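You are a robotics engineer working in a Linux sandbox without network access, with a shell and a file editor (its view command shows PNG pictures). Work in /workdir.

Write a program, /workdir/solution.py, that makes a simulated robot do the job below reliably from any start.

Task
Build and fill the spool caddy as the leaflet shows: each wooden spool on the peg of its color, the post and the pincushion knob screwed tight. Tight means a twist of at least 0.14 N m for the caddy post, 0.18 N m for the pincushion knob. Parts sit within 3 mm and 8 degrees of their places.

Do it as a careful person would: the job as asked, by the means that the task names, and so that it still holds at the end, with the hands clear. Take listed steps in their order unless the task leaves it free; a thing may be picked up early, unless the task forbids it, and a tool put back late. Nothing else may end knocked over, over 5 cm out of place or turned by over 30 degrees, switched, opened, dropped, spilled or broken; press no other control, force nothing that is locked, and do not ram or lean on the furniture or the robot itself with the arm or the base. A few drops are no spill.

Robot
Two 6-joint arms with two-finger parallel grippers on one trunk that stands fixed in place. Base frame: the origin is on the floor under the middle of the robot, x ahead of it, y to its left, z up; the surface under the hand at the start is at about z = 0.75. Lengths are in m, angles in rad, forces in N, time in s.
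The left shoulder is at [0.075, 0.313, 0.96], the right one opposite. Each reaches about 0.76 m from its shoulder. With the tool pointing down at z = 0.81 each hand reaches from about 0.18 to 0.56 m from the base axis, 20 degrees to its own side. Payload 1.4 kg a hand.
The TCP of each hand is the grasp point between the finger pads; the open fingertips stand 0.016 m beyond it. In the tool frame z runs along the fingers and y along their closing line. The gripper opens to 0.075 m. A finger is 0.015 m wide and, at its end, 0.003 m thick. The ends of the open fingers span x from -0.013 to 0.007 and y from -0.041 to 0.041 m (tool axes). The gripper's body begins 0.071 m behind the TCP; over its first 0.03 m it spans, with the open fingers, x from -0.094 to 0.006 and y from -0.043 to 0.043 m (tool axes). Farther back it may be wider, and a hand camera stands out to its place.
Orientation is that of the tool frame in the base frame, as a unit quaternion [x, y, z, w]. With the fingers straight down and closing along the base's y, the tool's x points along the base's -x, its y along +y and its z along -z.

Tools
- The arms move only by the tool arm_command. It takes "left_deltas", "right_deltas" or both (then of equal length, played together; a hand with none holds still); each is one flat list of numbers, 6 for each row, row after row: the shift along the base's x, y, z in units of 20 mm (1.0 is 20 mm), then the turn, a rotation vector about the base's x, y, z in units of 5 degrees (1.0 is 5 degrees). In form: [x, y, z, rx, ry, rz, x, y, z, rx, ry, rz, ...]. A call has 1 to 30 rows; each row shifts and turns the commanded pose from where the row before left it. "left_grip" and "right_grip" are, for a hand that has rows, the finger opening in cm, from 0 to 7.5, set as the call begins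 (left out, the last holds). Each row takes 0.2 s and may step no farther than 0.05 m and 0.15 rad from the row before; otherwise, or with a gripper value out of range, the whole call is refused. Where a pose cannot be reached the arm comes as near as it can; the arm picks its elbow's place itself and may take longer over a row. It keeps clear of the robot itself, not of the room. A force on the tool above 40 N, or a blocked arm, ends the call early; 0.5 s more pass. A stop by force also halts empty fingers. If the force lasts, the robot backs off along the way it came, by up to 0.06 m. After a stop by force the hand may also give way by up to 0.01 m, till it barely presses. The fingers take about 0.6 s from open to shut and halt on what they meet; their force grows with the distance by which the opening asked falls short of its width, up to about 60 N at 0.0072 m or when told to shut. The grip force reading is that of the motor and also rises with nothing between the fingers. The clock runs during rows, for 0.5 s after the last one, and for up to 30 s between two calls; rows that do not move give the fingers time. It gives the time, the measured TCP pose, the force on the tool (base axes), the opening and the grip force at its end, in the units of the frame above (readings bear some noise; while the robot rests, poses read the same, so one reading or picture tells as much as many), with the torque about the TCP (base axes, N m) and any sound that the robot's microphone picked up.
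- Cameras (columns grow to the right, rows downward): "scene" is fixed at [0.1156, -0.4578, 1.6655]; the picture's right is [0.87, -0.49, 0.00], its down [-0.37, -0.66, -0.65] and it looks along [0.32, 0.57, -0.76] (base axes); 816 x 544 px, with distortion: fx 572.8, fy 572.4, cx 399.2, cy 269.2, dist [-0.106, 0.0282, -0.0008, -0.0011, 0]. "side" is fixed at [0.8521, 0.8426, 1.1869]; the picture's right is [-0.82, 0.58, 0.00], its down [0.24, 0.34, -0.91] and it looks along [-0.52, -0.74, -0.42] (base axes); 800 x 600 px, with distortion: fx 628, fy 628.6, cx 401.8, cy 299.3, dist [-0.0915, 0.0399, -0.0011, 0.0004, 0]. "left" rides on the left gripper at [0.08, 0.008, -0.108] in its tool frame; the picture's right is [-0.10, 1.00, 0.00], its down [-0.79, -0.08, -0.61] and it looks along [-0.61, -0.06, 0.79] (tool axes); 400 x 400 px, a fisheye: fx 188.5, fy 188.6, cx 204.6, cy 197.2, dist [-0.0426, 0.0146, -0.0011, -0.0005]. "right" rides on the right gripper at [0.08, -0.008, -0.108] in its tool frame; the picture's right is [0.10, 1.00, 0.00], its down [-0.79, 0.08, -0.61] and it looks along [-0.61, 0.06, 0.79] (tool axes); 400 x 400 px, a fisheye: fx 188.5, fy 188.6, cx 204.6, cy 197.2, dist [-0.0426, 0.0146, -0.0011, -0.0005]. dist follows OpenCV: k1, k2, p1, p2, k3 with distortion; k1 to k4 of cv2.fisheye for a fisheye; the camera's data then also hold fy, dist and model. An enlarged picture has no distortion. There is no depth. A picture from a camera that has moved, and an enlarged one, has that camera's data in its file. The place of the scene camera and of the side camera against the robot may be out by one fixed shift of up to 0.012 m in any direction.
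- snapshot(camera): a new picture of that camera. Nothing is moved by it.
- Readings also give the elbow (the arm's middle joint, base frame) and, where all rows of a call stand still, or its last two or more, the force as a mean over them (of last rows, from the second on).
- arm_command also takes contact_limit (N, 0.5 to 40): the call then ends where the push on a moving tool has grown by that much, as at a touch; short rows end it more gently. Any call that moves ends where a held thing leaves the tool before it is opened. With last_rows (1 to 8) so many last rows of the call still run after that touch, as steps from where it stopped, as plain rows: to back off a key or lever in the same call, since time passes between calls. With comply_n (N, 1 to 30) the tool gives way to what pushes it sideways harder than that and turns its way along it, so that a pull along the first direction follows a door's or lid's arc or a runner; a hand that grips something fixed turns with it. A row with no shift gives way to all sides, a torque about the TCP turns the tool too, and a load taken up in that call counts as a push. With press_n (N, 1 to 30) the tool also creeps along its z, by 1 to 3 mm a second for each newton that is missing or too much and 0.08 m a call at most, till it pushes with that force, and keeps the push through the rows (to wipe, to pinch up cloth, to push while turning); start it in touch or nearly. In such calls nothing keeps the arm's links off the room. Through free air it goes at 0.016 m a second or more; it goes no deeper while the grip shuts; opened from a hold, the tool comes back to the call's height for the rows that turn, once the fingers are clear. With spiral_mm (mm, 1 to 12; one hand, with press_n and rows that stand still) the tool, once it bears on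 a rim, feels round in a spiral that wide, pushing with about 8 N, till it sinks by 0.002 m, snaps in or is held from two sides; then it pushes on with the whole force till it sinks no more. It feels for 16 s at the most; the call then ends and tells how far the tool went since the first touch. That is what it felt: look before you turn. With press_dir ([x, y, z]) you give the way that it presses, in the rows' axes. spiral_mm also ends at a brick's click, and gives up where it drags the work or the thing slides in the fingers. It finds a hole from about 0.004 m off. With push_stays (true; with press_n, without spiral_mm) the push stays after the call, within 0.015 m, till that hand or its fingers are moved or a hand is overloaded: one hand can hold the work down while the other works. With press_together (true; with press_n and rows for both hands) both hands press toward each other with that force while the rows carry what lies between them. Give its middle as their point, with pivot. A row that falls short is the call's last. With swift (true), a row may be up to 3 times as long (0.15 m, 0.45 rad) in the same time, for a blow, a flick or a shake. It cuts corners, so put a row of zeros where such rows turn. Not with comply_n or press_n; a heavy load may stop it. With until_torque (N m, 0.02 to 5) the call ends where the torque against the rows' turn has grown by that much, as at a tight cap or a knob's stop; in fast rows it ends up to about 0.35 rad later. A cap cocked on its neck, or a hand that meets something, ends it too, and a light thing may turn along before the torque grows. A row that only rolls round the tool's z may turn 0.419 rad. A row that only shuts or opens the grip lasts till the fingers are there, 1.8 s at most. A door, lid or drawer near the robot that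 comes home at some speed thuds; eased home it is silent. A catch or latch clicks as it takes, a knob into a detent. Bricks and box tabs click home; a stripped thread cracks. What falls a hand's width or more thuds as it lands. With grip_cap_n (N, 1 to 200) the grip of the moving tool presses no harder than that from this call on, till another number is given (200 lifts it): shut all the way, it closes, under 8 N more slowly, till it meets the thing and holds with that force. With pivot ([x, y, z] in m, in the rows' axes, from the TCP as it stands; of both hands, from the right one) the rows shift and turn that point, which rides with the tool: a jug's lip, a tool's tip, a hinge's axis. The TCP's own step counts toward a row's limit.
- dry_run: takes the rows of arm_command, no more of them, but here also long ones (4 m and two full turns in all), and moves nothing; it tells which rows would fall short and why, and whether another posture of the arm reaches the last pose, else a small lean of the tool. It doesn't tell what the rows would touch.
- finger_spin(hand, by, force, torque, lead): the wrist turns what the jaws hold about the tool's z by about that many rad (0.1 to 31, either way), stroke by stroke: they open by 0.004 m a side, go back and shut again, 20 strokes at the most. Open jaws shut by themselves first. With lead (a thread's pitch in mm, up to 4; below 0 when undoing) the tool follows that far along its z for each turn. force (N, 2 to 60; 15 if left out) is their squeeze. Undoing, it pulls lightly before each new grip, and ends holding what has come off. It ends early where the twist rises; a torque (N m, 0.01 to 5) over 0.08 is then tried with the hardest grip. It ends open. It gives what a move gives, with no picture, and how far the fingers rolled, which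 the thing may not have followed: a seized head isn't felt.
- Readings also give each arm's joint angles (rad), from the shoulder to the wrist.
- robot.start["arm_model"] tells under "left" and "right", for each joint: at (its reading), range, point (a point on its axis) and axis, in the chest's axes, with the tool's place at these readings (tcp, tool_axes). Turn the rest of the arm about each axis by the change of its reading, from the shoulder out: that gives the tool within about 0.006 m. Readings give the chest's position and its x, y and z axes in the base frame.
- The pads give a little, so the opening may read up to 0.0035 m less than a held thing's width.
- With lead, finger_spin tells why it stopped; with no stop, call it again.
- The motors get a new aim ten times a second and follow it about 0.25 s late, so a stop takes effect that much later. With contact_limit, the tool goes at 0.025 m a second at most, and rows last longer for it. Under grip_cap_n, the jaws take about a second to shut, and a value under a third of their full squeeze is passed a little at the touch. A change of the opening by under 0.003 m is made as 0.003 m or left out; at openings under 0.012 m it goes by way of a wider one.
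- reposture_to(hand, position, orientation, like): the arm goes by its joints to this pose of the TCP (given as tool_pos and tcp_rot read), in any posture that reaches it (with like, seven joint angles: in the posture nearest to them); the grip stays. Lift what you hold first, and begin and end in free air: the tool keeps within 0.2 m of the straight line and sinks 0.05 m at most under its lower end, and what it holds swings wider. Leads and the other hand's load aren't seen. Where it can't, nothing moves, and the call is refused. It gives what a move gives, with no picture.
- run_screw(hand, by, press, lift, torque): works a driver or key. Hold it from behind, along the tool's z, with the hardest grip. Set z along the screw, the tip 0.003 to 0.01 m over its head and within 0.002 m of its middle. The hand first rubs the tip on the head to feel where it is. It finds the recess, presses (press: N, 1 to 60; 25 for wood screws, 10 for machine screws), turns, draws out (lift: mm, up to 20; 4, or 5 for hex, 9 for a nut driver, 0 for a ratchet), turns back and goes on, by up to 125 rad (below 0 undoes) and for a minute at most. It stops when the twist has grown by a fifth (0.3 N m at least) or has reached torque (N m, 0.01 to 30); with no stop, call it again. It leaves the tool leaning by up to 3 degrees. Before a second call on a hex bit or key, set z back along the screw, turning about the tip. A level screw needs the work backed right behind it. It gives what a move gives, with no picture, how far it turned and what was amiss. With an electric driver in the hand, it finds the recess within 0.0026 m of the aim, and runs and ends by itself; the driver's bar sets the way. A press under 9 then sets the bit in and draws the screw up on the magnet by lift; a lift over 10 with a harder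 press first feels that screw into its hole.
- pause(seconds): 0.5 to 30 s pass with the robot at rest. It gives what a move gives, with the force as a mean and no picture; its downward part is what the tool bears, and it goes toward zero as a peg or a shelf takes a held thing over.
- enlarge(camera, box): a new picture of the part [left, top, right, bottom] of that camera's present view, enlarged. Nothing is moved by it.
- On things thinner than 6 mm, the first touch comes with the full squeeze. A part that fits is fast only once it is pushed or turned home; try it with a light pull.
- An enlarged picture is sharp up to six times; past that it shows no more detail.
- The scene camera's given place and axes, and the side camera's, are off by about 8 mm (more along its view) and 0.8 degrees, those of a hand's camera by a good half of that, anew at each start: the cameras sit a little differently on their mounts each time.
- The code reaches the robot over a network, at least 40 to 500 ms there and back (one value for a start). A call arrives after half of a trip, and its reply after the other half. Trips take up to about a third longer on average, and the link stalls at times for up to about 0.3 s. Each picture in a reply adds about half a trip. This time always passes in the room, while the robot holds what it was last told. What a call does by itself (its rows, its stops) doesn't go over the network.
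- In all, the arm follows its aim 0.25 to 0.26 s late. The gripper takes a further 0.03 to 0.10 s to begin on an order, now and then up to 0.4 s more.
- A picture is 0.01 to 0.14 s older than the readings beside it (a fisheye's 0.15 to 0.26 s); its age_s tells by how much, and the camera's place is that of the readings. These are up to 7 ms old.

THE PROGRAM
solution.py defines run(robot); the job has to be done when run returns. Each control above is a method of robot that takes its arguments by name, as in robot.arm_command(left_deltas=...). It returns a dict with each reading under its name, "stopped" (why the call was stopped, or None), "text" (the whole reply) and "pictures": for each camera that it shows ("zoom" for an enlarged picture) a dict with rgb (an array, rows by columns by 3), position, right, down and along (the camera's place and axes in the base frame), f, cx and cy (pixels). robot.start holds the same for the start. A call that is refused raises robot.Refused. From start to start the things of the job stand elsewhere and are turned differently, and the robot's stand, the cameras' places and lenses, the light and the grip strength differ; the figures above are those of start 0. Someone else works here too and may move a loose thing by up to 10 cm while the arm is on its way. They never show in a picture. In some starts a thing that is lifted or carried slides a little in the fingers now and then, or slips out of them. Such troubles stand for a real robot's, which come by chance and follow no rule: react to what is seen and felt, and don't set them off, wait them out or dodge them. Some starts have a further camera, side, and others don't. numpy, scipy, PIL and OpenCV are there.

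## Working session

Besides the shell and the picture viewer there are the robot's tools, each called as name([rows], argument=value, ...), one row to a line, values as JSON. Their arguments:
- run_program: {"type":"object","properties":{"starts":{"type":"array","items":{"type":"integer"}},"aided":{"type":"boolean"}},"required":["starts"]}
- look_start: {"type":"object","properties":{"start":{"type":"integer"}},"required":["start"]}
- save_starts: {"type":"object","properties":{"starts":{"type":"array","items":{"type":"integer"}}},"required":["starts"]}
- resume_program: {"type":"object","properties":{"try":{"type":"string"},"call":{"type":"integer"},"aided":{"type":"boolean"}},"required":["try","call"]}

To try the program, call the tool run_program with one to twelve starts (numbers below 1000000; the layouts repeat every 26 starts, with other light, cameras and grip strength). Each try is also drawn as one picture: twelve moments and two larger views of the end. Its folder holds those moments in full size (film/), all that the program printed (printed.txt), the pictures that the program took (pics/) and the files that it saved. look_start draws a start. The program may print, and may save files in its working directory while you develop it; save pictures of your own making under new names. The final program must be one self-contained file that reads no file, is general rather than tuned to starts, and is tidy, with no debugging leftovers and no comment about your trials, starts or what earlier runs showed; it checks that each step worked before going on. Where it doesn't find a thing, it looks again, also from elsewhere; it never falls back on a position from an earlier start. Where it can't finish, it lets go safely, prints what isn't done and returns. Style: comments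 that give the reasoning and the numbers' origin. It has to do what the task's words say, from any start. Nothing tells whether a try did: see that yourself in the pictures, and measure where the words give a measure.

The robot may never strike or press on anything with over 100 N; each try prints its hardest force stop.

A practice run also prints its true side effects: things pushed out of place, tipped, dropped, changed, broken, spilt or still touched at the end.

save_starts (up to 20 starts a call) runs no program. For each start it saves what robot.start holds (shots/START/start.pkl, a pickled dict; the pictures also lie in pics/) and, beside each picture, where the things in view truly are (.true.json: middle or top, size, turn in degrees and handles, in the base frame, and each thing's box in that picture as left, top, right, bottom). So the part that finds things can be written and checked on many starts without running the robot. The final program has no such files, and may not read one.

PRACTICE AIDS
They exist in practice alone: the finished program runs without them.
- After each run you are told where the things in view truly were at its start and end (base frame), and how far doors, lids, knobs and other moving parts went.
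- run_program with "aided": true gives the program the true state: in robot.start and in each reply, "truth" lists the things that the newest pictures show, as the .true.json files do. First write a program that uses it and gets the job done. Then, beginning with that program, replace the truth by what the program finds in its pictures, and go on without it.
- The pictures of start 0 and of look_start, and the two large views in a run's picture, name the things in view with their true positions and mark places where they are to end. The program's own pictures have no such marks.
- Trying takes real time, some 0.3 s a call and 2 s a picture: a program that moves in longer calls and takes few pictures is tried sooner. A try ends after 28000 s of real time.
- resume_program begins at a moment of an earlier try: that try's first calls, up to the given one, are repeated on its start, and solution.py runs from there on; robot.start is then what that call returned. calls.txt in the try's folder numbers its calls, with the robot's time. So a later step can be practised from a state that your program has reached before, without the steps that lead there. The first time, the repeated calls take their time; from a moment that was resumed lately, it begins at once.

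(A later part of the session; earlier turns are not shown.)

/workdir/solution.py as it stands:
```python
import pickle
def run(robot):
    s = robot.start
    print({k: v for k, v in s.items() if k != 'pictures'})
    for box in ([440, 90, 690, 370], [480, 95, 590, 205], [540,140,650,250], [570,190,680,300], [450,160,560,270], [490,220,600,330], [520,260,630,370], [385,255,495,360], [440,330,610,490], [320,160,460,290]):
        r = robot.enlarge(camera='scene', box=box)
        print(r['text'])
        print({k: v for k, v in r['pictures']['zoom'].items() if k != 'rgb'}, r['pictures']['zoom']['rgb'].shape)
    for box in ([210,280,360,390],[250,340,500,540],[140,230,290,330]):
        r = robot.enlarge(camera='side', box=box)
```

```bash
cd /workdir; cat > dump.py <<'EOF'
import json, glob, pickle, sys
for s in range(16):
    th = {}
    st = pickle.load(open(f'shots/{s}/start.pkl','rb'))
    for f in sorted(glob.glob(f'shots/{s}/pics/*.true.json')):
        for t in json.load(open(f))['things']:
            th[(t['name'], tuple(t['centre']))] = t
    print('START', s, list(st['pictures']), st['pictures']['scene']['position'], st['pictures']['scene']['rgb'].shape, st['pictures']['scene']['f'], st['left_tool_pos'], st['right_tool_pos'], st['chest position'])
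    print('   ', '; '.join(f"{t['name'].replace('wooden spool','').replace('pink-wound steel','')} {t['centre'][0]:.2f},{t['centre'][1]:.2f},{t['centre'][2]:.3f}" + (f" T{t['tilt']} y{t['yaw']:.0f}" if t['tilt']>0 else '') for k,t in sorted(th.items())))
EOF
python3 dump.py; ls shots/1/pics
```

```text
START 0 ['scene', 'right', 'left', 'side'] [ 0.1156 -0.4578  1.6655] (544, 816, 3) 572.8 [0.2352, 0.4906, 0.9664] [0.2823, -0.4289, 0.9675] [0.0, 0.0002, 0.96]
    blue  0.64,0.46,0.770; brass thimble 0.55,-0.24,0.770; caddy base 0.52,0.09,0.775; caddy post 0.61,0.27,0.772 T87 y-32; green  0.52,0.35,0.779; orange  0.38,0.26,0.770; pincushion knob 0.60,-0.13,0.781;  bobbin 0.43,-0.34,0.756;  bobbin 0.45,-0.23,0.765;  bobbin 0.51,-0.22,0.765; purple  0.49,0.44,0.764 T90 y4; red  0.70,0.36,0.770; spool board 0.53,0.32,0.754; upper caddy tier 0.50,-0.10,0.769; white  0.47,0.32,0.779; yellow  0.53,0.30,0.779
START 1 ['scene', 'right', 'left', 'side'] [ 0.9734 -0.3976  1.5557] (544, 816, 3) 601.3 [0.2345, 0.4938, 1.0262] [0.2838, -0.4263, 1.0076] [-0.0001, -0.0001, 0.96]
    blue  0.38,0.23,0.770; brass thimble 0.72,-0.13,0.761; caddy base 0.53,0.14,0.775; caddy post 0.37,0.31,0.764 T91 y-76; green  0.46,0.46,0.779; orange  0.53,0.29,0.779; pincushion knob 0.40,-0.20,0.772;  bobbin 0.46,-0.17,0.765;  bobbin 0.46,-0.27,0.756;  bobbin 0.52,-0.15,0.765; purple  0.54,0.45,0.779; red  0.65,0.33,0.773 T58 y113; spool board 0.53,0.36,0.754; upper caddy tier 0.50,-0.06,0.769; white  0.47,0.36,0.779; yellow  0.52,0.38,0.779
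START 2 ['scene', 'right', 'left', 'side'] [1.0818 0.0095 1.6263] (544, 816, 3) 573.7 [0.2499, 0.4797, 0.9677] [0.2713, -0.4454, 0.9917] [-0.0, 0.0001, 0.9599]
    blue  0.65,0.25,0.772 T62 y73; brass thimble 0.72,-0.25,0.761; caddy base 0.55,0.10,0.775; caddy post 0.61,0.44,0.764 T91 y106; green  0.45,0.39,0.779; orange  0.65,0.39,0.770; pincushion knob 0.61,-0.06,0.781;  bobbin 0.46,-0.20,0.765;  bobbin 0.51,-0.33,0.756;  bobbin 0.52,-0.20,0.765; purple  0.53,0.35,0.779; red  0.33,0.24,0.770; spool board 0.53,0.32,0.754; upper caddy tier 0.50,-0.10,0.769; white  0.44,0.32,0.779; yellow  0.53,0.29,0.779
START 3 ['scene', 'right', 'left', 'side'] [1.1055 0.2596 1.5225] (544, 816, 3) 529.9 [0.2593, 0.4697, 0.9675] [0.3043, -0.1312, 0.9709] [-0.0001, -0.0, 0.96]
    blue  0.32,0.23,0.770; bobbin board 0.54,-0.14,0.758; brass thimble 0.64,-0.24,0.770; caddy base 0.55,0.09,0.775; caddy post 0.57,0.51,0.764 T91 y87; green  0.45,0.45,0.764 T90 y0; orange  0.77,0.34,0.770; pincushion knob 0.38,-0.27,0.772;  bobbin 0.31,-0.03,0.756;  bobbin 0.51,-0.24,0.765;  bobbin 0.53,-0.19,0.765; purple  0.53,0.38,0.779; red  0.31,0.13,0.770; upper caddy tier 0.50,-0.10,0.769; white  0.47,0.32,0.779; yellow  0.54,0.33,0.779
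START 4 ['scene', 'right', 'left', 'side'] [1.1877 0.0904 1.5862] (544, 816, 3) 661.7 [0.2623, 0.4677, 1.013] [0.2669, -0.4626, 0.9675] [-0.0001, 0.0001, 0.96]
    blue  0.68,0.32,0.770; brass thimble 0.59,-0.30,0.770; caddy base 0.52,0.02,0.775; caddy post 0.33,0.38,0.764 T91 y156; green  0.46,0.31,0.779; orange  0.53,0.47,0.770; pincushion knob 0.77,-0.23,0.772;  bobbin 0.30,-0.04,0.756;  bobbin 0.44,-0.28,0.765;  bobbin 0.51,-0.30,0.765; purple  0.52,0.32,0.779; red  0.61,0.28,0.779; spool board 0.53,0.26,0.754; upper caddy tier 0.50,-0.15,0.769; white  0.47,0.25,0.779; yellow  0.53,0.26,0.779
START 5 ['scene', 'right', 'left', 'side'] [ 0.7461 -0.6713  1.5211] (544, 816, 3) 620.9 [0.2969, 0.1525, 1.0237] [0.2706, -0.4518, 0.9682] [-0.0, -0.0001, 0.96]
    blue  0.38,0.15,0.770; brass thimble 0.70,-0.17,0.761; caddy base 0.55,0.08,0.775; caddy post 0.69,0.37,0.764 T91 y125; green  0.46,0.40,0.779; orange  0.48,0.48,0.770; pincushion knob 0.56,-0.30,0.772;  bobbin 0.48,-0.25,0.765;  bobbin 0.52,-0.20,0.765;  bobbin 0.62,-0.05,0.765; purple  0.53,0.40,0.779; red  0.41,0.25,0.764 T90 y-91; spool board 0.53,0.32,0.754; upper caddy tier 0.50,-0.10,0.769; white  0.47,0.32,0.779; yellow  0.52,0.33,0.779
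START 6 ['scene', 'right', 'left', 'side'] [1.1509 0.1699 1.6383] (544, 816, 3) 673.9 [0.2338, 0.4936, 0.9671] [0.2838, -0.4245, 0.9674] [-0.0001, -0.0001, 0.9599]
    blue  0.70,0.34,0.770; brass thimble 0.64,-0.00,0.761; caddy base 0.53,0.09,0.775; caddy post 0.41,0.22,0.764 T91 y-111; green  0.47,0.38,0.779; orange  0.40,0.43,0.770; pincushion knob 0.76,-0.22,0.772;  bobbin 0.48,-0.19,0.765;  bobbin 0.51,-0.34,0.756;  bobbin 0.52,-0.20,0.765; purple  0.50,0.46,0.764 T90 y-7; red  0.53,0.25,0.779; spool board 0.53,0.32,0.754; upper caddy tier 0.50,-0.10,0.769; white  0.47,0.32,0.779; yellow  0.53,0.32,0.779
START 7 ['scene', 'right', 'left', 'side'] [ 1.0558 -0.4597  1.4457] (544, 816, 3) 654.3 [0.1881, 0.528, 0.9707] [0.3071, -0.3745, 0.9682] [-0.0001, -0.0001, 0.96]
    blue  0.51,0.34,0.779; brass thimble 0.31,0.21,0.761; caddy base 0.52,0.18,0.775; caddy post 0.59,0.45,0.773 T91 y-105; green  0.47,0.47,0.779; orange  0.28,0.42,0.770; pincushion knob 0.69,-0.15,0.772;  bobbin 0.46,-0.13,0.765;  bobbin 0.52,-0.10,0.765;  bobbin 0.55,-0.16,0.760 T90 y177; purple  0.53,0.47,0.779; red  0.44,0.34,0.779; spool board 0.53,0.41,0.754; upper caddy tier 0.50,-0.01,0.769; white  0.46,0.42,0.779; yellow  0.52,0.39,0.779
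START 8 ['scene', 'right', 'left', 'side'] [1.0929 0.5636 1.396 ] (544, 816, 3) 605.3 [0.2085, 0.517, 0.9676] [0.2991, -0.3979, 0.9703] [0.0002, 0.0001, 0.96]
    blue  0.71,0.38,0.770; brass thimble 0.58,0.01,0.770; caddy base 0.55,0.14,0.775; caddy post 0.40,0.28,0.764 T91 y102; green  0.45,0.43,0.779; orange  0.61,0.33,0.779; pincushion knob 0.35,-0.24,0.772;  bobbin 0.45,-0.17,0.765;  bobbin 0.50,-0.21,0.760 T90 y7;  bobbin 0.63,-0.04,0.765; purple  0.54,0.44,0.779; red  0.36,0.50,0.770; spool board 0.53,0.36,0.754; upper caddy tier 0.50,-0.06,0.769; white  0.47,0.36,0.779; yellow  0.53,0.36,0.779
START 9 ['scene', 'right', 'left', 'side'] [1.1537 0.4131 1.4303] (544, 816, 3) 569.4 [0.2223, 0.5033, 1.0004] [0.2678, -0.042, 0.9715] [0.0002, 0.0001, 0.9601]
    blue  0.75,0.41,0.770; bobbin board 0.54,-0.10,0.758; brass thimble 0.37,-0.23,0.761; caddy base 0.55,0.12,0.775; caddy post 0.57,0.31,0.773 T91 y36; green  0.46,0.44,0.779; orange  0.30,0.16,0.770; pincushion knob 0.73,-0.15,0.772;  bobbin 0.41,0.09,0.756;  bobbin 0.45,-0.17,0.765;  bobbin 0.50,-0.16,0.765; purple  0.46,0.51,0.764 T90 y-179; red  0.65,0.49,0.770; upper caddy tier 0.54,-0.06,0.769; white  0.46,0.38,0.779; yellow  0.52,0.38,0.779
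START 10 ['scene', 'right', 'left', 'side'] [ 0.7181 -0.5382  1.641 ] (544, 816, 3) 497.1 [0.2984, 0.1452, 0.9713] [0.2775, -0.443, 0.9715] [-0.0, -0.0, 0.96]
    blue  0.57,0.45,0.770; brass thimble 0.63,-0.33,0.761; caddy base 0.54,0.10,0.775; caddy post 0.30,0.22,0.764 T91 y-43; green  0.52,0.41,0.779; orange  0.30,0.42,0.770; pincushion knob 0.74,-0.17,0.772;  bobbin 0.32,0.01,0.756;  bobbin 0.47,-0.20,0.765;  bobbin 0.52,-0.20,0.765; purple  0.45,0.37,0.779; red  0.32,0.15,0.770; spool board 0.53,0.32,0.754; upper caddy tier 0.50,-0.10,0.769; white  0.47,0.32,0.779; yellow  0.53,0.32,0.779
START 11 ['scene', 'right', 'left', 'side'] [0.8675 0.4214 1.4886] (544, 816, 3) 575.1 [0.3026, 0.1456, 0.9703] [0.2587, -0.4671, 0.9686] [0.0, -0.0001, 0.96]
    blue  0.34,0.22,0.770; brass thimble 0.52,-0.33,0.761; caddy base 0.53,0.04,0.775; caddy post 0.38,0.10,0.764 T91 y-115; green  0.46,0.33,0.779; orange  0.46,0.18,0.779; pincushion knob 0.59,-0.36,0.772;  bobbin 0.43,-0.36,0.756;  bobbin 0.44,-0.23,0.765;  bobbin 0.52,-0.24,0.765; purple  0.52,0.33,0.779; red  0.59,0.20,0.779; spool board 0.52,0.27,0.754; upper caddy tier 0.50,-0.15,0.769; white  0.46,0.27,0.779; yellow  0.52,0.27,0.779
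START 12 ['scene', 'right', 'left', 'side'] [ 0.6261 -0.4826  1.3683] (544, 816, 3) 578.0 [0.3181, 0.4268, 0.9703] [0.2704, 0.0089, 0.9723] [-0.0, 0.0, 0.9601]
    blue  0.44,0.41,0.779; brass thimble 0.53,0.12,0.761; caddy base 0.52,0.29,0.775; caddy post 0.49,0.48,0.764 T91 y35; green  0.23,0.48,0.770; orange  0.35,0.30,0.770; pincushion knob 0.44,0.11,0.772;  bobbin 0.69,0.08,0.765;  bobbin 0.70,0.24,0.765;  bobbin 0.71,-0.02,0.760 T90 y-144; purple  0.30,0.49,0.779; red  0.43,0.57,0.770; spool board 0.36,0.46,0.754; upper caddy tier 0.64,0.14,0.769; white  0.32,0.41,0.779; yellow  0.36,0.46,0.779
START 13 ['scene', 'right', 'left', 'side'] [ 1.0749 -0.2978  1.5883] (544, 816, 3) 594.6 [0.2374, 0.4967, 0.9673] [0.2841, -0.4275, 0.9686] [-0.0, 0.0, 0.9599]
    blue  0.41,0.12,0.770; brass thimble 0.51,-0.20,0.761; caddy base 0.54,0.19,0.775; caddy post 0.58,0.32,0.771 T83 y-161; green  0.47,0.54,0.764 T90 y0; orange  0.72,0.48,0.770; pincushion knob 0.75,-0.11,0.772;  bobbin 0.37,0.07,0.756;  bobbin 0.46,-0.15,0.765;  bobbin 0.51,-0.14,0.765; purple  0.53,0.48,0.779; red  0.39,0.30,0.770; spool board 0.53,0.42,0.754; upper caddy tier 0.56,-0.01,0.769; white  0.47,0.43,0.779; yellow  0.53,0.42,0.779
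START 14 ['scene', 'right', 'left', 'side'] [ 0.1322 -0.5194  1.6456] (544, 816, 3) 665.3 [0.2724, 0.447, 0.964] [0.253, -0.4767, 0.9683] [-0.0, -0.0001, 0.9599]
    blue  0.38,0.31,0.770; brass thimble 0.61,-0.27,0.770; caddy base 0.55,-0.03,0.775; caddy post 0.54,0.35,0.764 T91 y-24; green  0.51,0.34,0.764 T90 y2; orange  0.50,0.38,0.770; pincushion knob 0.78,-0.30,0.772;  bobbin 0.48,-0.37,0.756;  bobbin 0.49,-0.30,0.765;  bobbin 0.53,-0.34,0.765; purple  0.53,0.26,0.779; red  0.47,0.09,0.764 T90 y-177; spool board 0.53,0.21,0.754; upper caddy tier 0.50,-0.20,0.769; white  0.45,0.23,0.779; yellow  0.53,0.21,0.779
START 15 ['scene', 'right', 'left', 'side'] [0.2371 0.7552 1.5423] (544, 816, 3) 610.9 [0.2317, 0.4962, 1.0165] [0.287, -0.4204, 0.9679] [0.0002, -0.0, 0.96]
    blue  0.48,0.29,0.779; brass thimble 0.36,-0.23,0.761; caddy base 0.52,0.12,0.775; caddy post 0.60,0.47,0.771 T84 y55; green  0.52,0.45,0.779; orange  0.66,0.35,0.764 T90 y-88; pincushion knob 0.71,-0.18,0.772;  bobbin 0.47,-0.15,0.765;  bobbin 0.53,-0.17,0.765;  bobbin 0.61,-0.12,0.765; purple  0.46,0.45,0.779; red  0.59,0.41,0.779; spool board 0.53,0.36,0.754; upper caddy tier 0.51,-0.07,0.769; white  0.47,0.36,0.779; yellow  0.53,0.36,0.779
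000_left.json
000_left.png
000_left.true.json
000_right.json
000_right.png
000_right.true.json
000_scene.json
000_scene.png
000_scene.true.json
000_side.json
000_side.png
000_side.true.json
```

```bash
cd /workdir; cat > mont.py <<'EOF'
import sys, cv2, numpy as np
def mont(files, out, cols, w=None):
    ims=[cv2.imread(f) if isinstance(f,str) else f for f in files]
    if w: ims=[cv2.resize(i,(w,int(i.shape[0]*w/i.shape[1])),interpolation=cv2.INTER_AREA if w<i.shape[1] else cv2.INTER_CUBIC) for i in ims]
    H=max(i.shape[0] for i in ims); W=max(i.shape[1] for i in ims)
    rows=(len(ims)+cols-1)//cols
    M=np.zeros((rows*H,cols*W,3),np.uint8)
    for k,i in enumerate(ims):
        M[k//cols*H:k//cols*H+i.shape[0],k%cols*W:k%cols*W+i.shape[1]]=i
    cv2.imwrite(out,M)
if __name__=='__main__':
    mont(sys.argv[4:],sys.argv[1],int(sys.argv[2]),int(sys.argv[3]) or None)
EOF
mkdir -p v; python3 mont.py v/a.png 2 0 shots/{1,2,3,4}/pics/000_scene.png;  python3 mont.py v/b.png 2 0 shots/{7,12,14,15}/pics/000_scene.png
```

```text
(no output)
```

View /workdir/v/a.png

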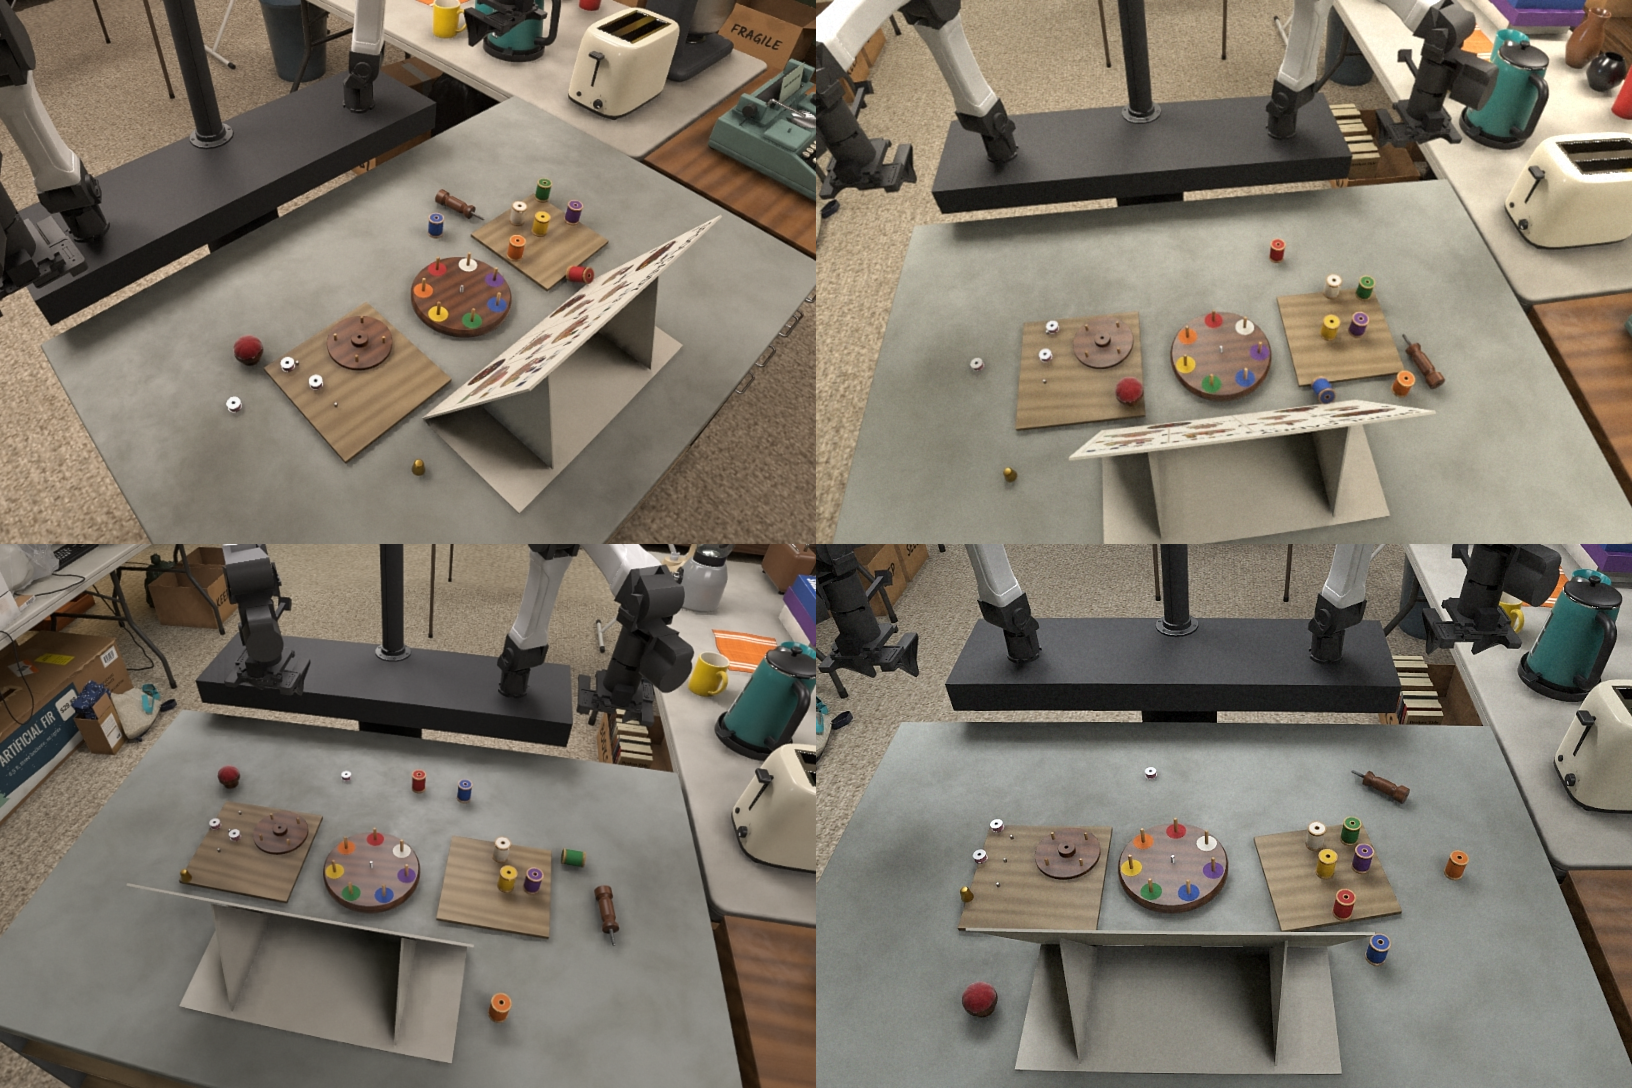

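View /workdir/v/b.png

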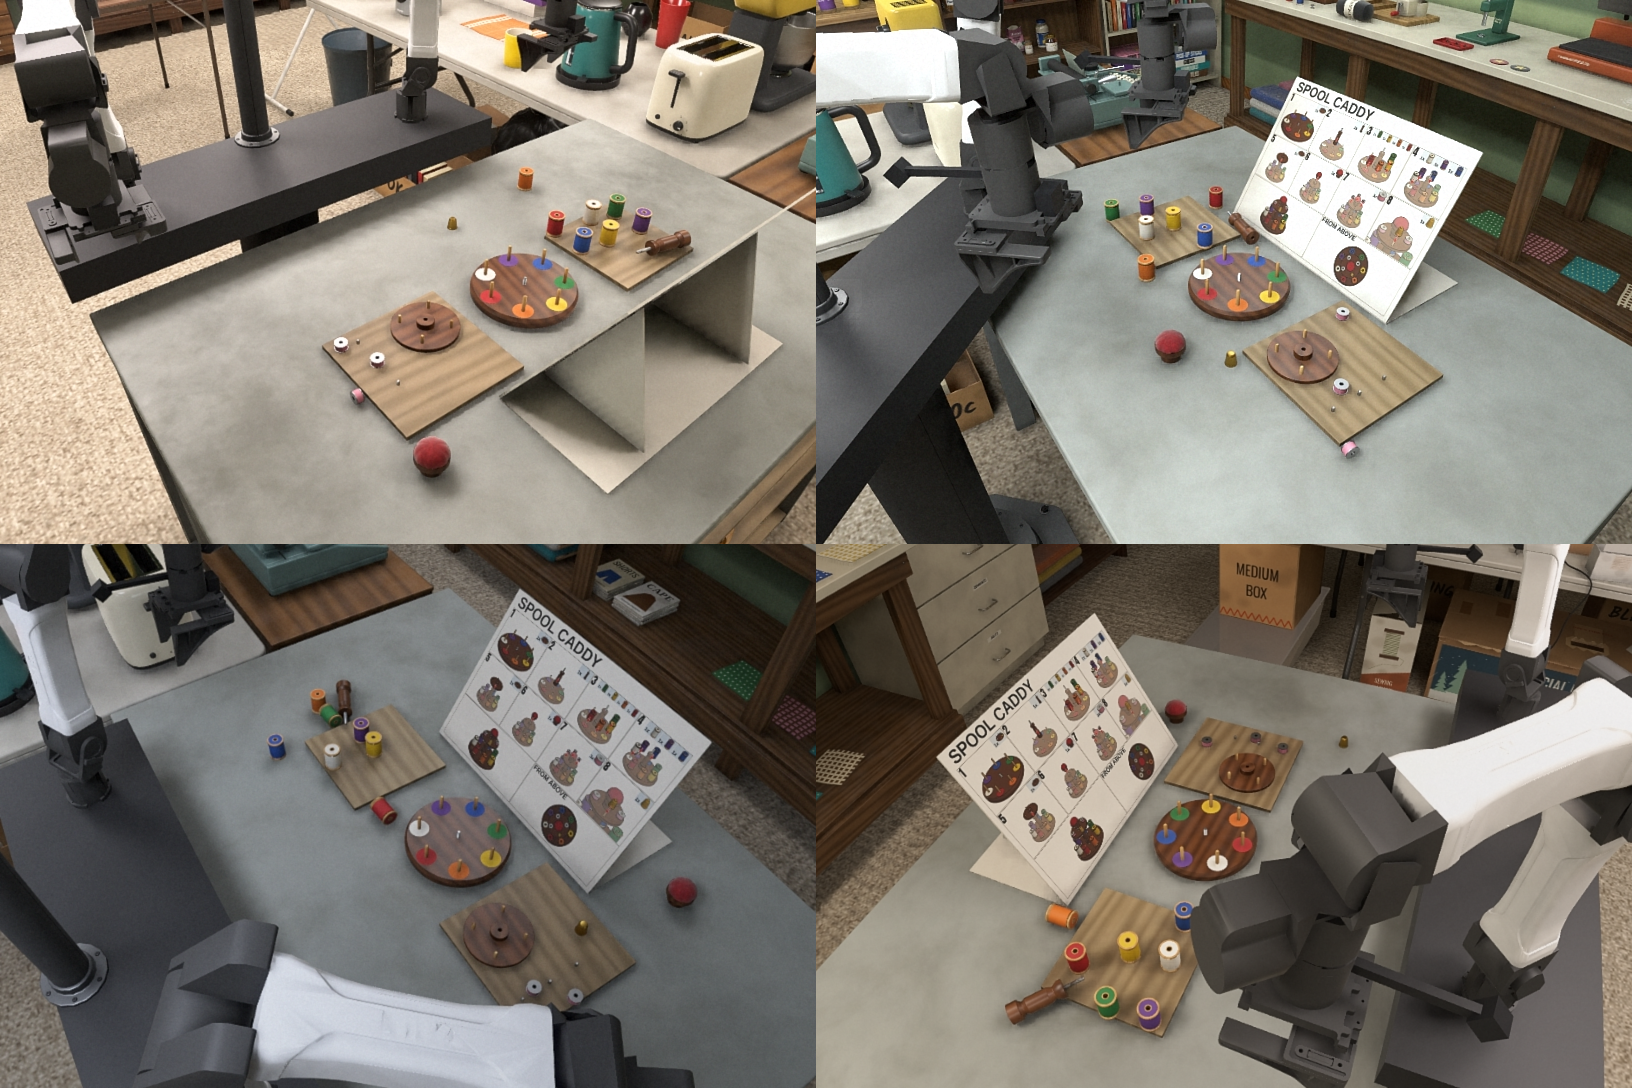

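```bash
cd /workdir; mkdir -p exp; cat > exp/common.py <<'EOF'
import pickle, time
import numpy as np
from scipy.spatial.transform import Rotation as Rot
np.set_printoptions(precision=4, suppress=True, linewidth=200)
def rv(v): return Rot.from_rotvec(v).as_matrix()
def logr(R): return Rot.from_matrix(R).as_rotvec()
DOWN = np.diag([-1.0, 1.0, -1.0])
def tool_R(yaw, pitch):
    return rv([0,0,np.radians(yaw)]) @ rv([0,-np.radians(pitch),0]) @ DOWN
class Rec:
    def __init__(s, robot):
        s.r = robot; s.log = []; s.last = robot.start
        s.cmd = {h: s.pose(h) for h in ('left','right')}
    def pose(s, h):
        return np.array(s.last[h+'_tool_pos']), Rot.from_quat(s.last[h+'_tcp_rot']).as_matrix()
    def call(s, name, tag='', **k):
        t=time.time()
        r = getattr(s.r, name)(**k)
        if 'left_tool_pos' in r: s.last = r
        s.log.append((name, tag, k, {**r, 'pictures': {c: {a:b for a,b in p.items() if a!='rgb'} for c,p in r.get('pictures',{}).items()}}, time.time()-t))
        return r
    def move(s, h, p, R, tag='', step=0.03, astep=0.1, extra=0, **k):
        p0,R0 = s.cmd[h]
        d = np.array(p)-p0; w = logr(R@R0.T)
        n = int(max(1, np.ceil(np.linalg.norm(d)/step), np.ceil(np.linalg.norm(w)/astep)))
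        row = list(d/n/0.02)+list(np.degrees(w)/n/5)
        r = s.call('arm_command', tag, **{h+'_deltas': row*n+[0.0]*6*extra}, **k)
        s.cmd[h] = (np.array(p,float), R)
        pm,Rm = s.pose(h)
        print(tag, 't',r['clock'], 'err mm', (pm-p)*1000, 'deg', np.degrees(logr(Rm@R.T)), 'F', r[h+'_force'], r['stopped'], list(r['pictures']), 'real %.1f'%s.log[-1][-1])
        return r
    def save(s):
        pickle.dump(s.log, open('log.pkl','wb'))
EOF
cat > exp/e1.py <<'EOF'
def run(robot):
    c = Rec(robot)
    h='left'
    r = c.move(h, [0.38,0.25,0.93], tool_R(-10,0), 'a')
    print(r['text'])
    for i in range(3):
        r = c.move(h, *c.cmd[h], 'zero')
    for d in (0.001,0.001,0.001,0.001,0.001,0.001,-0.001,-0.001,-0.001,-0.001,-0.001,-0.001):
        r = c.move(h, c.cmd[h][0]+[0,d,0], c.cmd[h][1], 'y%g'%d)
    for d in (0.002,0.002,0.002,0.002,0.002,-0.002,-0.002,-0.002,-0.002,-0.002):
        r = c.move(h, c.cmd[h][0]+[0,0,d], c.cmd[h][1], 'z%g'%d)
    r = c.call('enlarge', camera='left', box=[100,100,300,300]); print(r['text'], r.keys(), r['pictures']['zoom']['rgb'].shape, c.log[-1][-1])
    r = c.call('snapshot', camera='left'); print(r['text'], c.log[-1][-1])
    r = c.call('snapshot', camera='side')
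    r = c.move(h, [0.48,0.13,0.88], tool_R(-20,20), 'b')
    r = c.call('enlarge', camera='left', box=[100,100,300,300])
    r = c.call('enlarge', camera='side', box=[200,50,560,320])
    r = c.call('enlarge', camera='scene', box=[250,80,550,330])
    r = c.move(h, [0.48,0.13,0.88], tool_R(-20,20), 'shut', left_grip=0.0)
    print(r['text'])
    r = c.call('enlarge', camera='left', box=[100,100,300,300])
    r = c.call('enlarge', camera='left', box=[170,160,240,230]); print(r['text'])
    r = c.call('dry_run', left_deltas=[10,0,0,0,0,0]); print(r['text'], c.log[-1][-1])
    r = c.call('pause', seconds=0.5); print(r['text'], c.log[-1][-1])
    c.save()
EOF
cat exp/common.py exp/e1.py > solution.py
```

```text
(no output)
```

run_program(starts=[0], aided=true)

```text
start 0: the program ran to its end; ended at 27 s after 38 calls; force stops 0; side effects: none; picture: runs/004_start0/film.png
truly, at the start (base frame, m): caddy base middle [0.523, 0.092, 0.775], turned -101.0 degrees; green wooden spool middle [0.516, 0.353, 0.779], turned -168.0 degrees; white wooden spool middle [0.47, 0.315, 0.779], turned 180.0 degrees; red wooden spool middle [0.697, 0.357, 0.77], turned 95.0 degrees; purple wooden spool middle [0.486, 0.437, 0.764], turned 4.0 degrees; yellow wooden spool middle [0.525, 0.298, 0.779], turned -5.0 degrees; blue wooden spool middle [0.638, 0.457, 0.77], turned -156.0 degrees; orange wooden spool middle [0.379, 0.264, 0.77], turned -92.0 degrees; upper caddy tier middle [0.498, -0.105, 0.769], turned -90.0 degrees; pink-wound steel bobbin middle [0.454, -0.234, 0.765], turned -163.0 degrees; pink-wound steel bobbin middle [0.506, -0.221, 0.765], turned -90.0 degrees; pink-wound steel bobbin middle [0.433, -0.338, 0.756], turned 144.0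 degrees; brass thimble middle [0.548, -0.241, 0.77], turned 180.0 degrees; caddy post middle [0.612, 0.27, 0.772], turned -32.0 degrees; pincushion knob middle [0.601, -0.133, 0.781], turned 55.0 degrees; spool board middle [0.53, 0.315, 0.754], turned -90.0 degrees
truly, at the end (base frame, m): caddy base middle [0.523, 0.092, 0.775], turned -101.0 degrees; green wooden spool middle [0.516, 0.353, 0.779], turned -168.0 degrees; white wooden spool middle [0.47, 0.315, 0.779], turned 180.0 degrees; red wooden spool middle [0.697, 0.357, 0.77], turned 95.0 degrees; purple wooden spool middle [0.486, 0.437, 0.764], turned 4.0 degrees; yellow wooden spool middle [0.525, 0.298, 0.779], turned -5.0 degrees; blue wooden spool middle [0.638, 0.457, 0.77], turned -156.0 degrees; orange wooden spool middle [0.379, 0.264, 0.77], turned -92.0 degrees; upper caddy tier middle [0.498, -0.105, 0.769], turned -90.0 degrees; pink-wound steel bobbin middle [0.454, -0.234, 0.765], turned -163.0 degrees; pink-wound steel bobbin middle [0.506, -0.221, 0.765], turned -90.0 degrees; pink-wound steel bobbin middle [0.433, -0.338, 0.756], turned 144.0 degrees; brass thimble middle [0.548, -0.241, 0.77], turned 180.0 degrees; caddy post middle [0.612, 0.27, 0.772], turned -32.0 degrees; pincushion knob middle [0.601, -0.133, 0.781], turned 55.0 degrees; spool board middle [0.53, 0.315, 0.754], turned -90.0 degrees
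1.8] None [] real 0.4
z-0.002 t 22.3 err mm [ 1.3 -0.3  7.7] deg [-0.6506 -0.8632 -0.3266] F [0.7, 0.7, 3.2] None [] real 0.9
1.54 times; it has an f, cx and cy of its own dict_keys(['stopped', 'text', '1.54 times; it has an f, cx and cy of its own', 'truth', 'pictures']) (400, 400, 3) 0.5580058097839355
taken 0.8369028568267822
b t 24.4 err mm [-11.2   4.4   3.1] deg [-0.0477  1.7712 -0.5282] F [-7.7, 4.1, -1.4] None [] real 1.1
shut t 26.0 err mm [-5.3  2.2  4.5] deg [-0.2702  0.6249 -0.422 ] F [-8.3, 4.6, -1.4] None [] real 0.7
clock: 26.0
left_tool_pos: [0.4747, 0.1322, 0.8845]
left_tcp_rot: [0.174, 0.97, -0.034, 0.166]
left_force: [-8.3, 4.6, -1.4]
left_mean force: [-8.84, 4.72, -0.88]
left_moment: [-0.02, 0.07, -0.05]
left_opening: 0.0
left_finger_force: 42.5
left_joint angles: [0.382, 0.572, 0.0, 1.464, 0.766, 1.573, 0.028]
left_elbow: [0.2109, 0.2391, 1.182]
right_tool_pos: [0.2823, -0.4289, 0.9674]
right_tcp_rot: [0.005, 1.0, -0.003, -0.009]
right_force: [0.0, 0.7, 0.0]
right_mean force: [0.25, 0.16, 0.34]
right_moment: [-0.02, -0.02, 0.04]
right_opening: 0.0751
right_finger_force: 0.0
right_joint angles: [-0.445, 0.105, 0.0, 1.768, 1.283, 1.583, -0.435]
right_elbow: [0.103, -0.3209, 1.2229]
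left joints allow a turn about the tool's z of: [2.094, -2.094]
chest position: [0.0, 0.0002, 0.96]
chest axes: [[1.0, 0.0, 0.0], [0.0, 1.0, 0.0], [0.0, 0.0, 1.0]]
5.55 times; it has an f, cx and cy of its own
left hand would fall short: row 1 (row 1: the arm can't take that pose from this posture; short by 0.095 m and 0.0 rad; no clear posture reaches the last pose from here; it does with the tool turned by [-0.175, -0.489, 0.0] rad about the base axes) 0.15220141410827637
clock: 27.4
left_tool_pos: [0.4748, 0.1321, 0.8846]
left_tcp_rot: [0.174, 0.97, -0.034, 0.166]
left_force: [-7.7, 4.4, -0.6]
left_mean force: [-7.77, 3.93, -0.59]
left_moment: [0.01, 0.08, -0.06]
left_opening: 0.0
left_finger_force: 43.0
left_joint angles: [0.382, 0.572, 0.0, 1.464, 0.766, 1.573, 0.028]
left_elbow: [0.2109, 0.2391, 1.182]
right_tool_pos: [0.2823, -0.4289, 0.9674]
right_tcp_rot: [0.005, 1.0, -0.003, -0.009]
right_force: [0.0, 0.3, 0.0]
right_mean force: [0.08, 0.26, 0.07]
right_moment: [0.02, -0.02, -0.03]
right_opening: 0.0751
right_finger_force: 0.0
right_joint angles: [-0.445, 0.105, 0.0, 1.768, 1.283, 1.583, -0.435]
right_elbow: [0.103, -0.3209, 1.2229]
chest position: [0.0, 0.0002, 0.96]
chest axes: [[1.0, 0.0, 0.0], [0.0, 1.0, 0.0], [0.0, 0.0, 1.0]] 0.6180365085601807
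```

```bash
cd /workdir; cat runs/002*/printed.txt | cut -c1-330; ls runs/002*/ runs/002*/pics | grep -v json | tr '\n' ' '
```

```text
cat: 'runs/002*/printed.txt': No such file or directory
ls: cannot access 'runs/002*/': No such file or directory
ls: cannot access 'runs/002*/pics': No such file or directory
```

```bash
cd /workdir; cat runs/004*/printed.txt | cut -c1-200 | head -50; ls runs/004*/ runs/004*/pics | grep -v json | tr '\n' ' '; cd runs/004*/pics; python3 /workdir/mont.py /workdir/v/a.png 3 0 $(ls *_zoom.png *_left.png | grep -v 000_)
```

```text
a t 2.7 err mm [-2.2  0.8  2.6] deg [-0.7246 -0.3966 -0.6689] F [-8.2, 2.2, -2.0] None [] real 1.4
clock: 2.7
left_tool_pos: [0.3778, 0.2508, 0.9326]
left_tcp_rot: [0.093, 0.996, -0.006, 0.004]
left_force: [-8.2, 2.2, -2.0]
left_moment: [-0.07, -0.04, -0.08]
left_opening: 0.0751
left_finger_force: 0.0
left_joint angles: [0.152, 0.361, 0.0, 1.583, 1.189, 1.559, -0.035]
left_elbow: [0.172, 0.2828, 1.207]
right_tool_pos: [0.2823, -0.4289, 0.9675]
right_tcp_rot: [0.005, 1.0, -0.003, -0.009]
right_force: [-1.0, 0.4, 0.0]
right_moment: [-0.02, 0.01, 0.03]
right_opening: 0.0751
right_finger_force: 0.0
right_joint angles: [-0.445, 0.105, 0.0, 1.766, 1.283, 1.583, -0.435]
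right_elbow: [0.103, -0.3209, 1.2229]
left joints allow a turn about the tool's z of: [2.094, -2.094]
chest position: [0.0, 0.0002, 0.96]
chest axes: [[1.0, -0.0001, 0.0], [0.0001, 1.0, 0.0], [0.0, 0.0, 1.0]]
zero t 3.5 err mm [-2.1  0.5  2.7] deg [-0.7248 -0.3967 -0.3266] F [-8.1, 2.3, -2.2] None [] real 0.4
zero t 4.3 err mm [-2.   0.5  2.7] deg [-0.7248 -0.3967 -0.3266] F [-7.8, 2.5, -1.6] None [] real 0.4
zero t 5.0 err mm [-1.9  0.4  2.7] deg [-0.7248 -0.3967 -0.3266] F [-8.9, 2.0, -2.5] None [] real 0.4
y0.001 t 5.8 err mm [-1.9 -0.5  2.8] deg [-0.6207 -0.5208 -0.3266] F [-6.5, 2.8, -1.9] None [] real 1.0
y0.001 t 6.6 err mm [-1.6 -1.1  2.9] deg [-0.6207 -0.5208 -0.2125] F [-6.8, 1.6, -0.5] None [] real 0.4
y0.001 t 7.4 err mm [-1.6 -1.9  2.9] deg [-0.6207 -0.5208 -0.2125] F [-5.1, 0.6, -0.8] None [] real 0.4
y0.001 t 8.2 err mm [-1.4 -2.1  2.7] deg [-0.6208 -0.5209 -0.0983] F [-3.7, 0.5, 0.2] None [] real 0.4
y0.001 t 9.0 err mm [-1.3 -2.7  2.7] deg [-0.6208 -0.5209  0.0158] F [-4.3, 0.3, -0.6] None [] real 0.4
y0.001 t 9.7 err mm [-1.2 -3.3  2.9] deg [-0.6208 -0.5209  0.0158] F [-4.4, -1.0, -0.3] None [] real 0.4
y-0.001 t 10.5 err mm [-1.2 -2.6  2.9] deg [-0.6208 -0.5209  0.0158] F [-4.9, -0.6, -0.6] None [] real 0.4
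y-0.001 t 11.3 err mm [-1.2 -1.8  2.9] deg [-0.6208 -0.5209 -0.0983] F [-3.8, -0.2, -1.0] None [] real 1.0
y-0.001 t 12.1 err mm [-1.4 -1.7  2.7] deg [-0.6207 -0.5208 -0.2125] F [-5.1, 1.7, -1.2] None [] real 0.4
y-0.001 t 12.9 err mm [-1.4 -0.9  2.7] deg [-0.6207 -0.5208 -0.2125] F [-5.7, 1.2, -1.4] None [] real 0.4
y-0.001 t 13.7 err mm [-1.3 -0.2  3. ] deg [-0.6207 -0.5208 -0.2125] F [-5.2, 1.7, -1.7] None [] real 0.4
y-0.001 t 14.4 err mm [-1.3  0.5  3. ] deg [-0.6207 -0.5208 -0.3266] F [-5.3, 1.3, -1.3] None [] real 0.4
z0.002 t 15.2 err mm [-1.4  0.5  1.1] deg [-0.6207 -0.5208 -0.3266] F [-5.3, 1.5, -1.6] None [] real 0.4
z0.002 t 16.0 err mm [-1.4  0.1  0.4] deg [-0.6207 -0.5208 -0.3266] F [-7.5, 2.3, -3.3] None [] real 0.4
z0.002 t 16.8 err mm [-1.6  0.5  0.1] deg [-0.6107 -0.4067 -0.3266] F [-7.4, 2.2, -2.9] None [] real 0.9
z0.002 t 17.6 err mm [-1.6  0.3 -0.7] deg [-0.6107 -0.4067 -0.3266] F [-6.6, 2.8, -2.4] None [] real 0.4
z0.002 t 18.4 err mm [-1.6  0.1 -1. ] deg [-0.6007 -0.2925 -0.3266] F [-6.7, 2.1, -3.4] None [] real 0.4
z-0.002 t 19.1 err mm [-1.8  0.1  1.1] deg [-0.6007 -0.2925 -0.3266] F [-5.2, 2.0, -1.2] None [] real 0.4
z-0.002 t 19.9 err mm [-1.5  0.   2.9] deg [-0.6007 -0.2925 -0.3266] F [-3.7, 1.5, -1.0] None [] real 0.4
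z-0.002 t 20.7 err mm [-1.2 -0.1  4.9] deg [-0.6107 -0.4067 -0.3266] F [-1.7, 1.5, 0.1] None [] real 0.4
z-0.002 t 21.5 err mm [-0.4  0.1  6.7] deg [-0.6207 -0.5208 -0.3266] F [-0.8, 0.5, 1.8] None [] real 0.4
z-0.002 t 22.3 err mm [ 1.3 -0.3  7.7] deg [-0.6506 -0.8632 -0.3266] F [0.7, 0.7, 3.2] None [] real 0.9
1.54 times; it has an f, cx and cy of its own dict_keys(['stopped', 'text', '1.54 times; it has an f, cx and cy of its own', 'truth', 'pictures']) (400, 400, 3) 0.5580058097839355
taken 0.8369028568267822
b t 24.4 err mm [-11.2   4.4   3.1] deg [-0.0477  1.7712 -0.5282] F [-7.7, 4.1, -1.4] None [] real 1.1
shut t 26.0 err mm [-5.3  2.2  4.5] deg [-0.2702  0.6249 -0.422 ] F [-8.3, 4.6, -1.4] None [] real 0.7
runs/004_start0/: calls.txt film film.png log.pkl pics printed.txt solution.py  runs/004_start0/pics: 000_left.png 000_right.png 000_scene.png 000_side.png 031_zoom.png 032_left.png 033_side.png 035_zoom.png 036_zoom.png 037_zoom.png 039_zoom.png 040_zoom.png 
```

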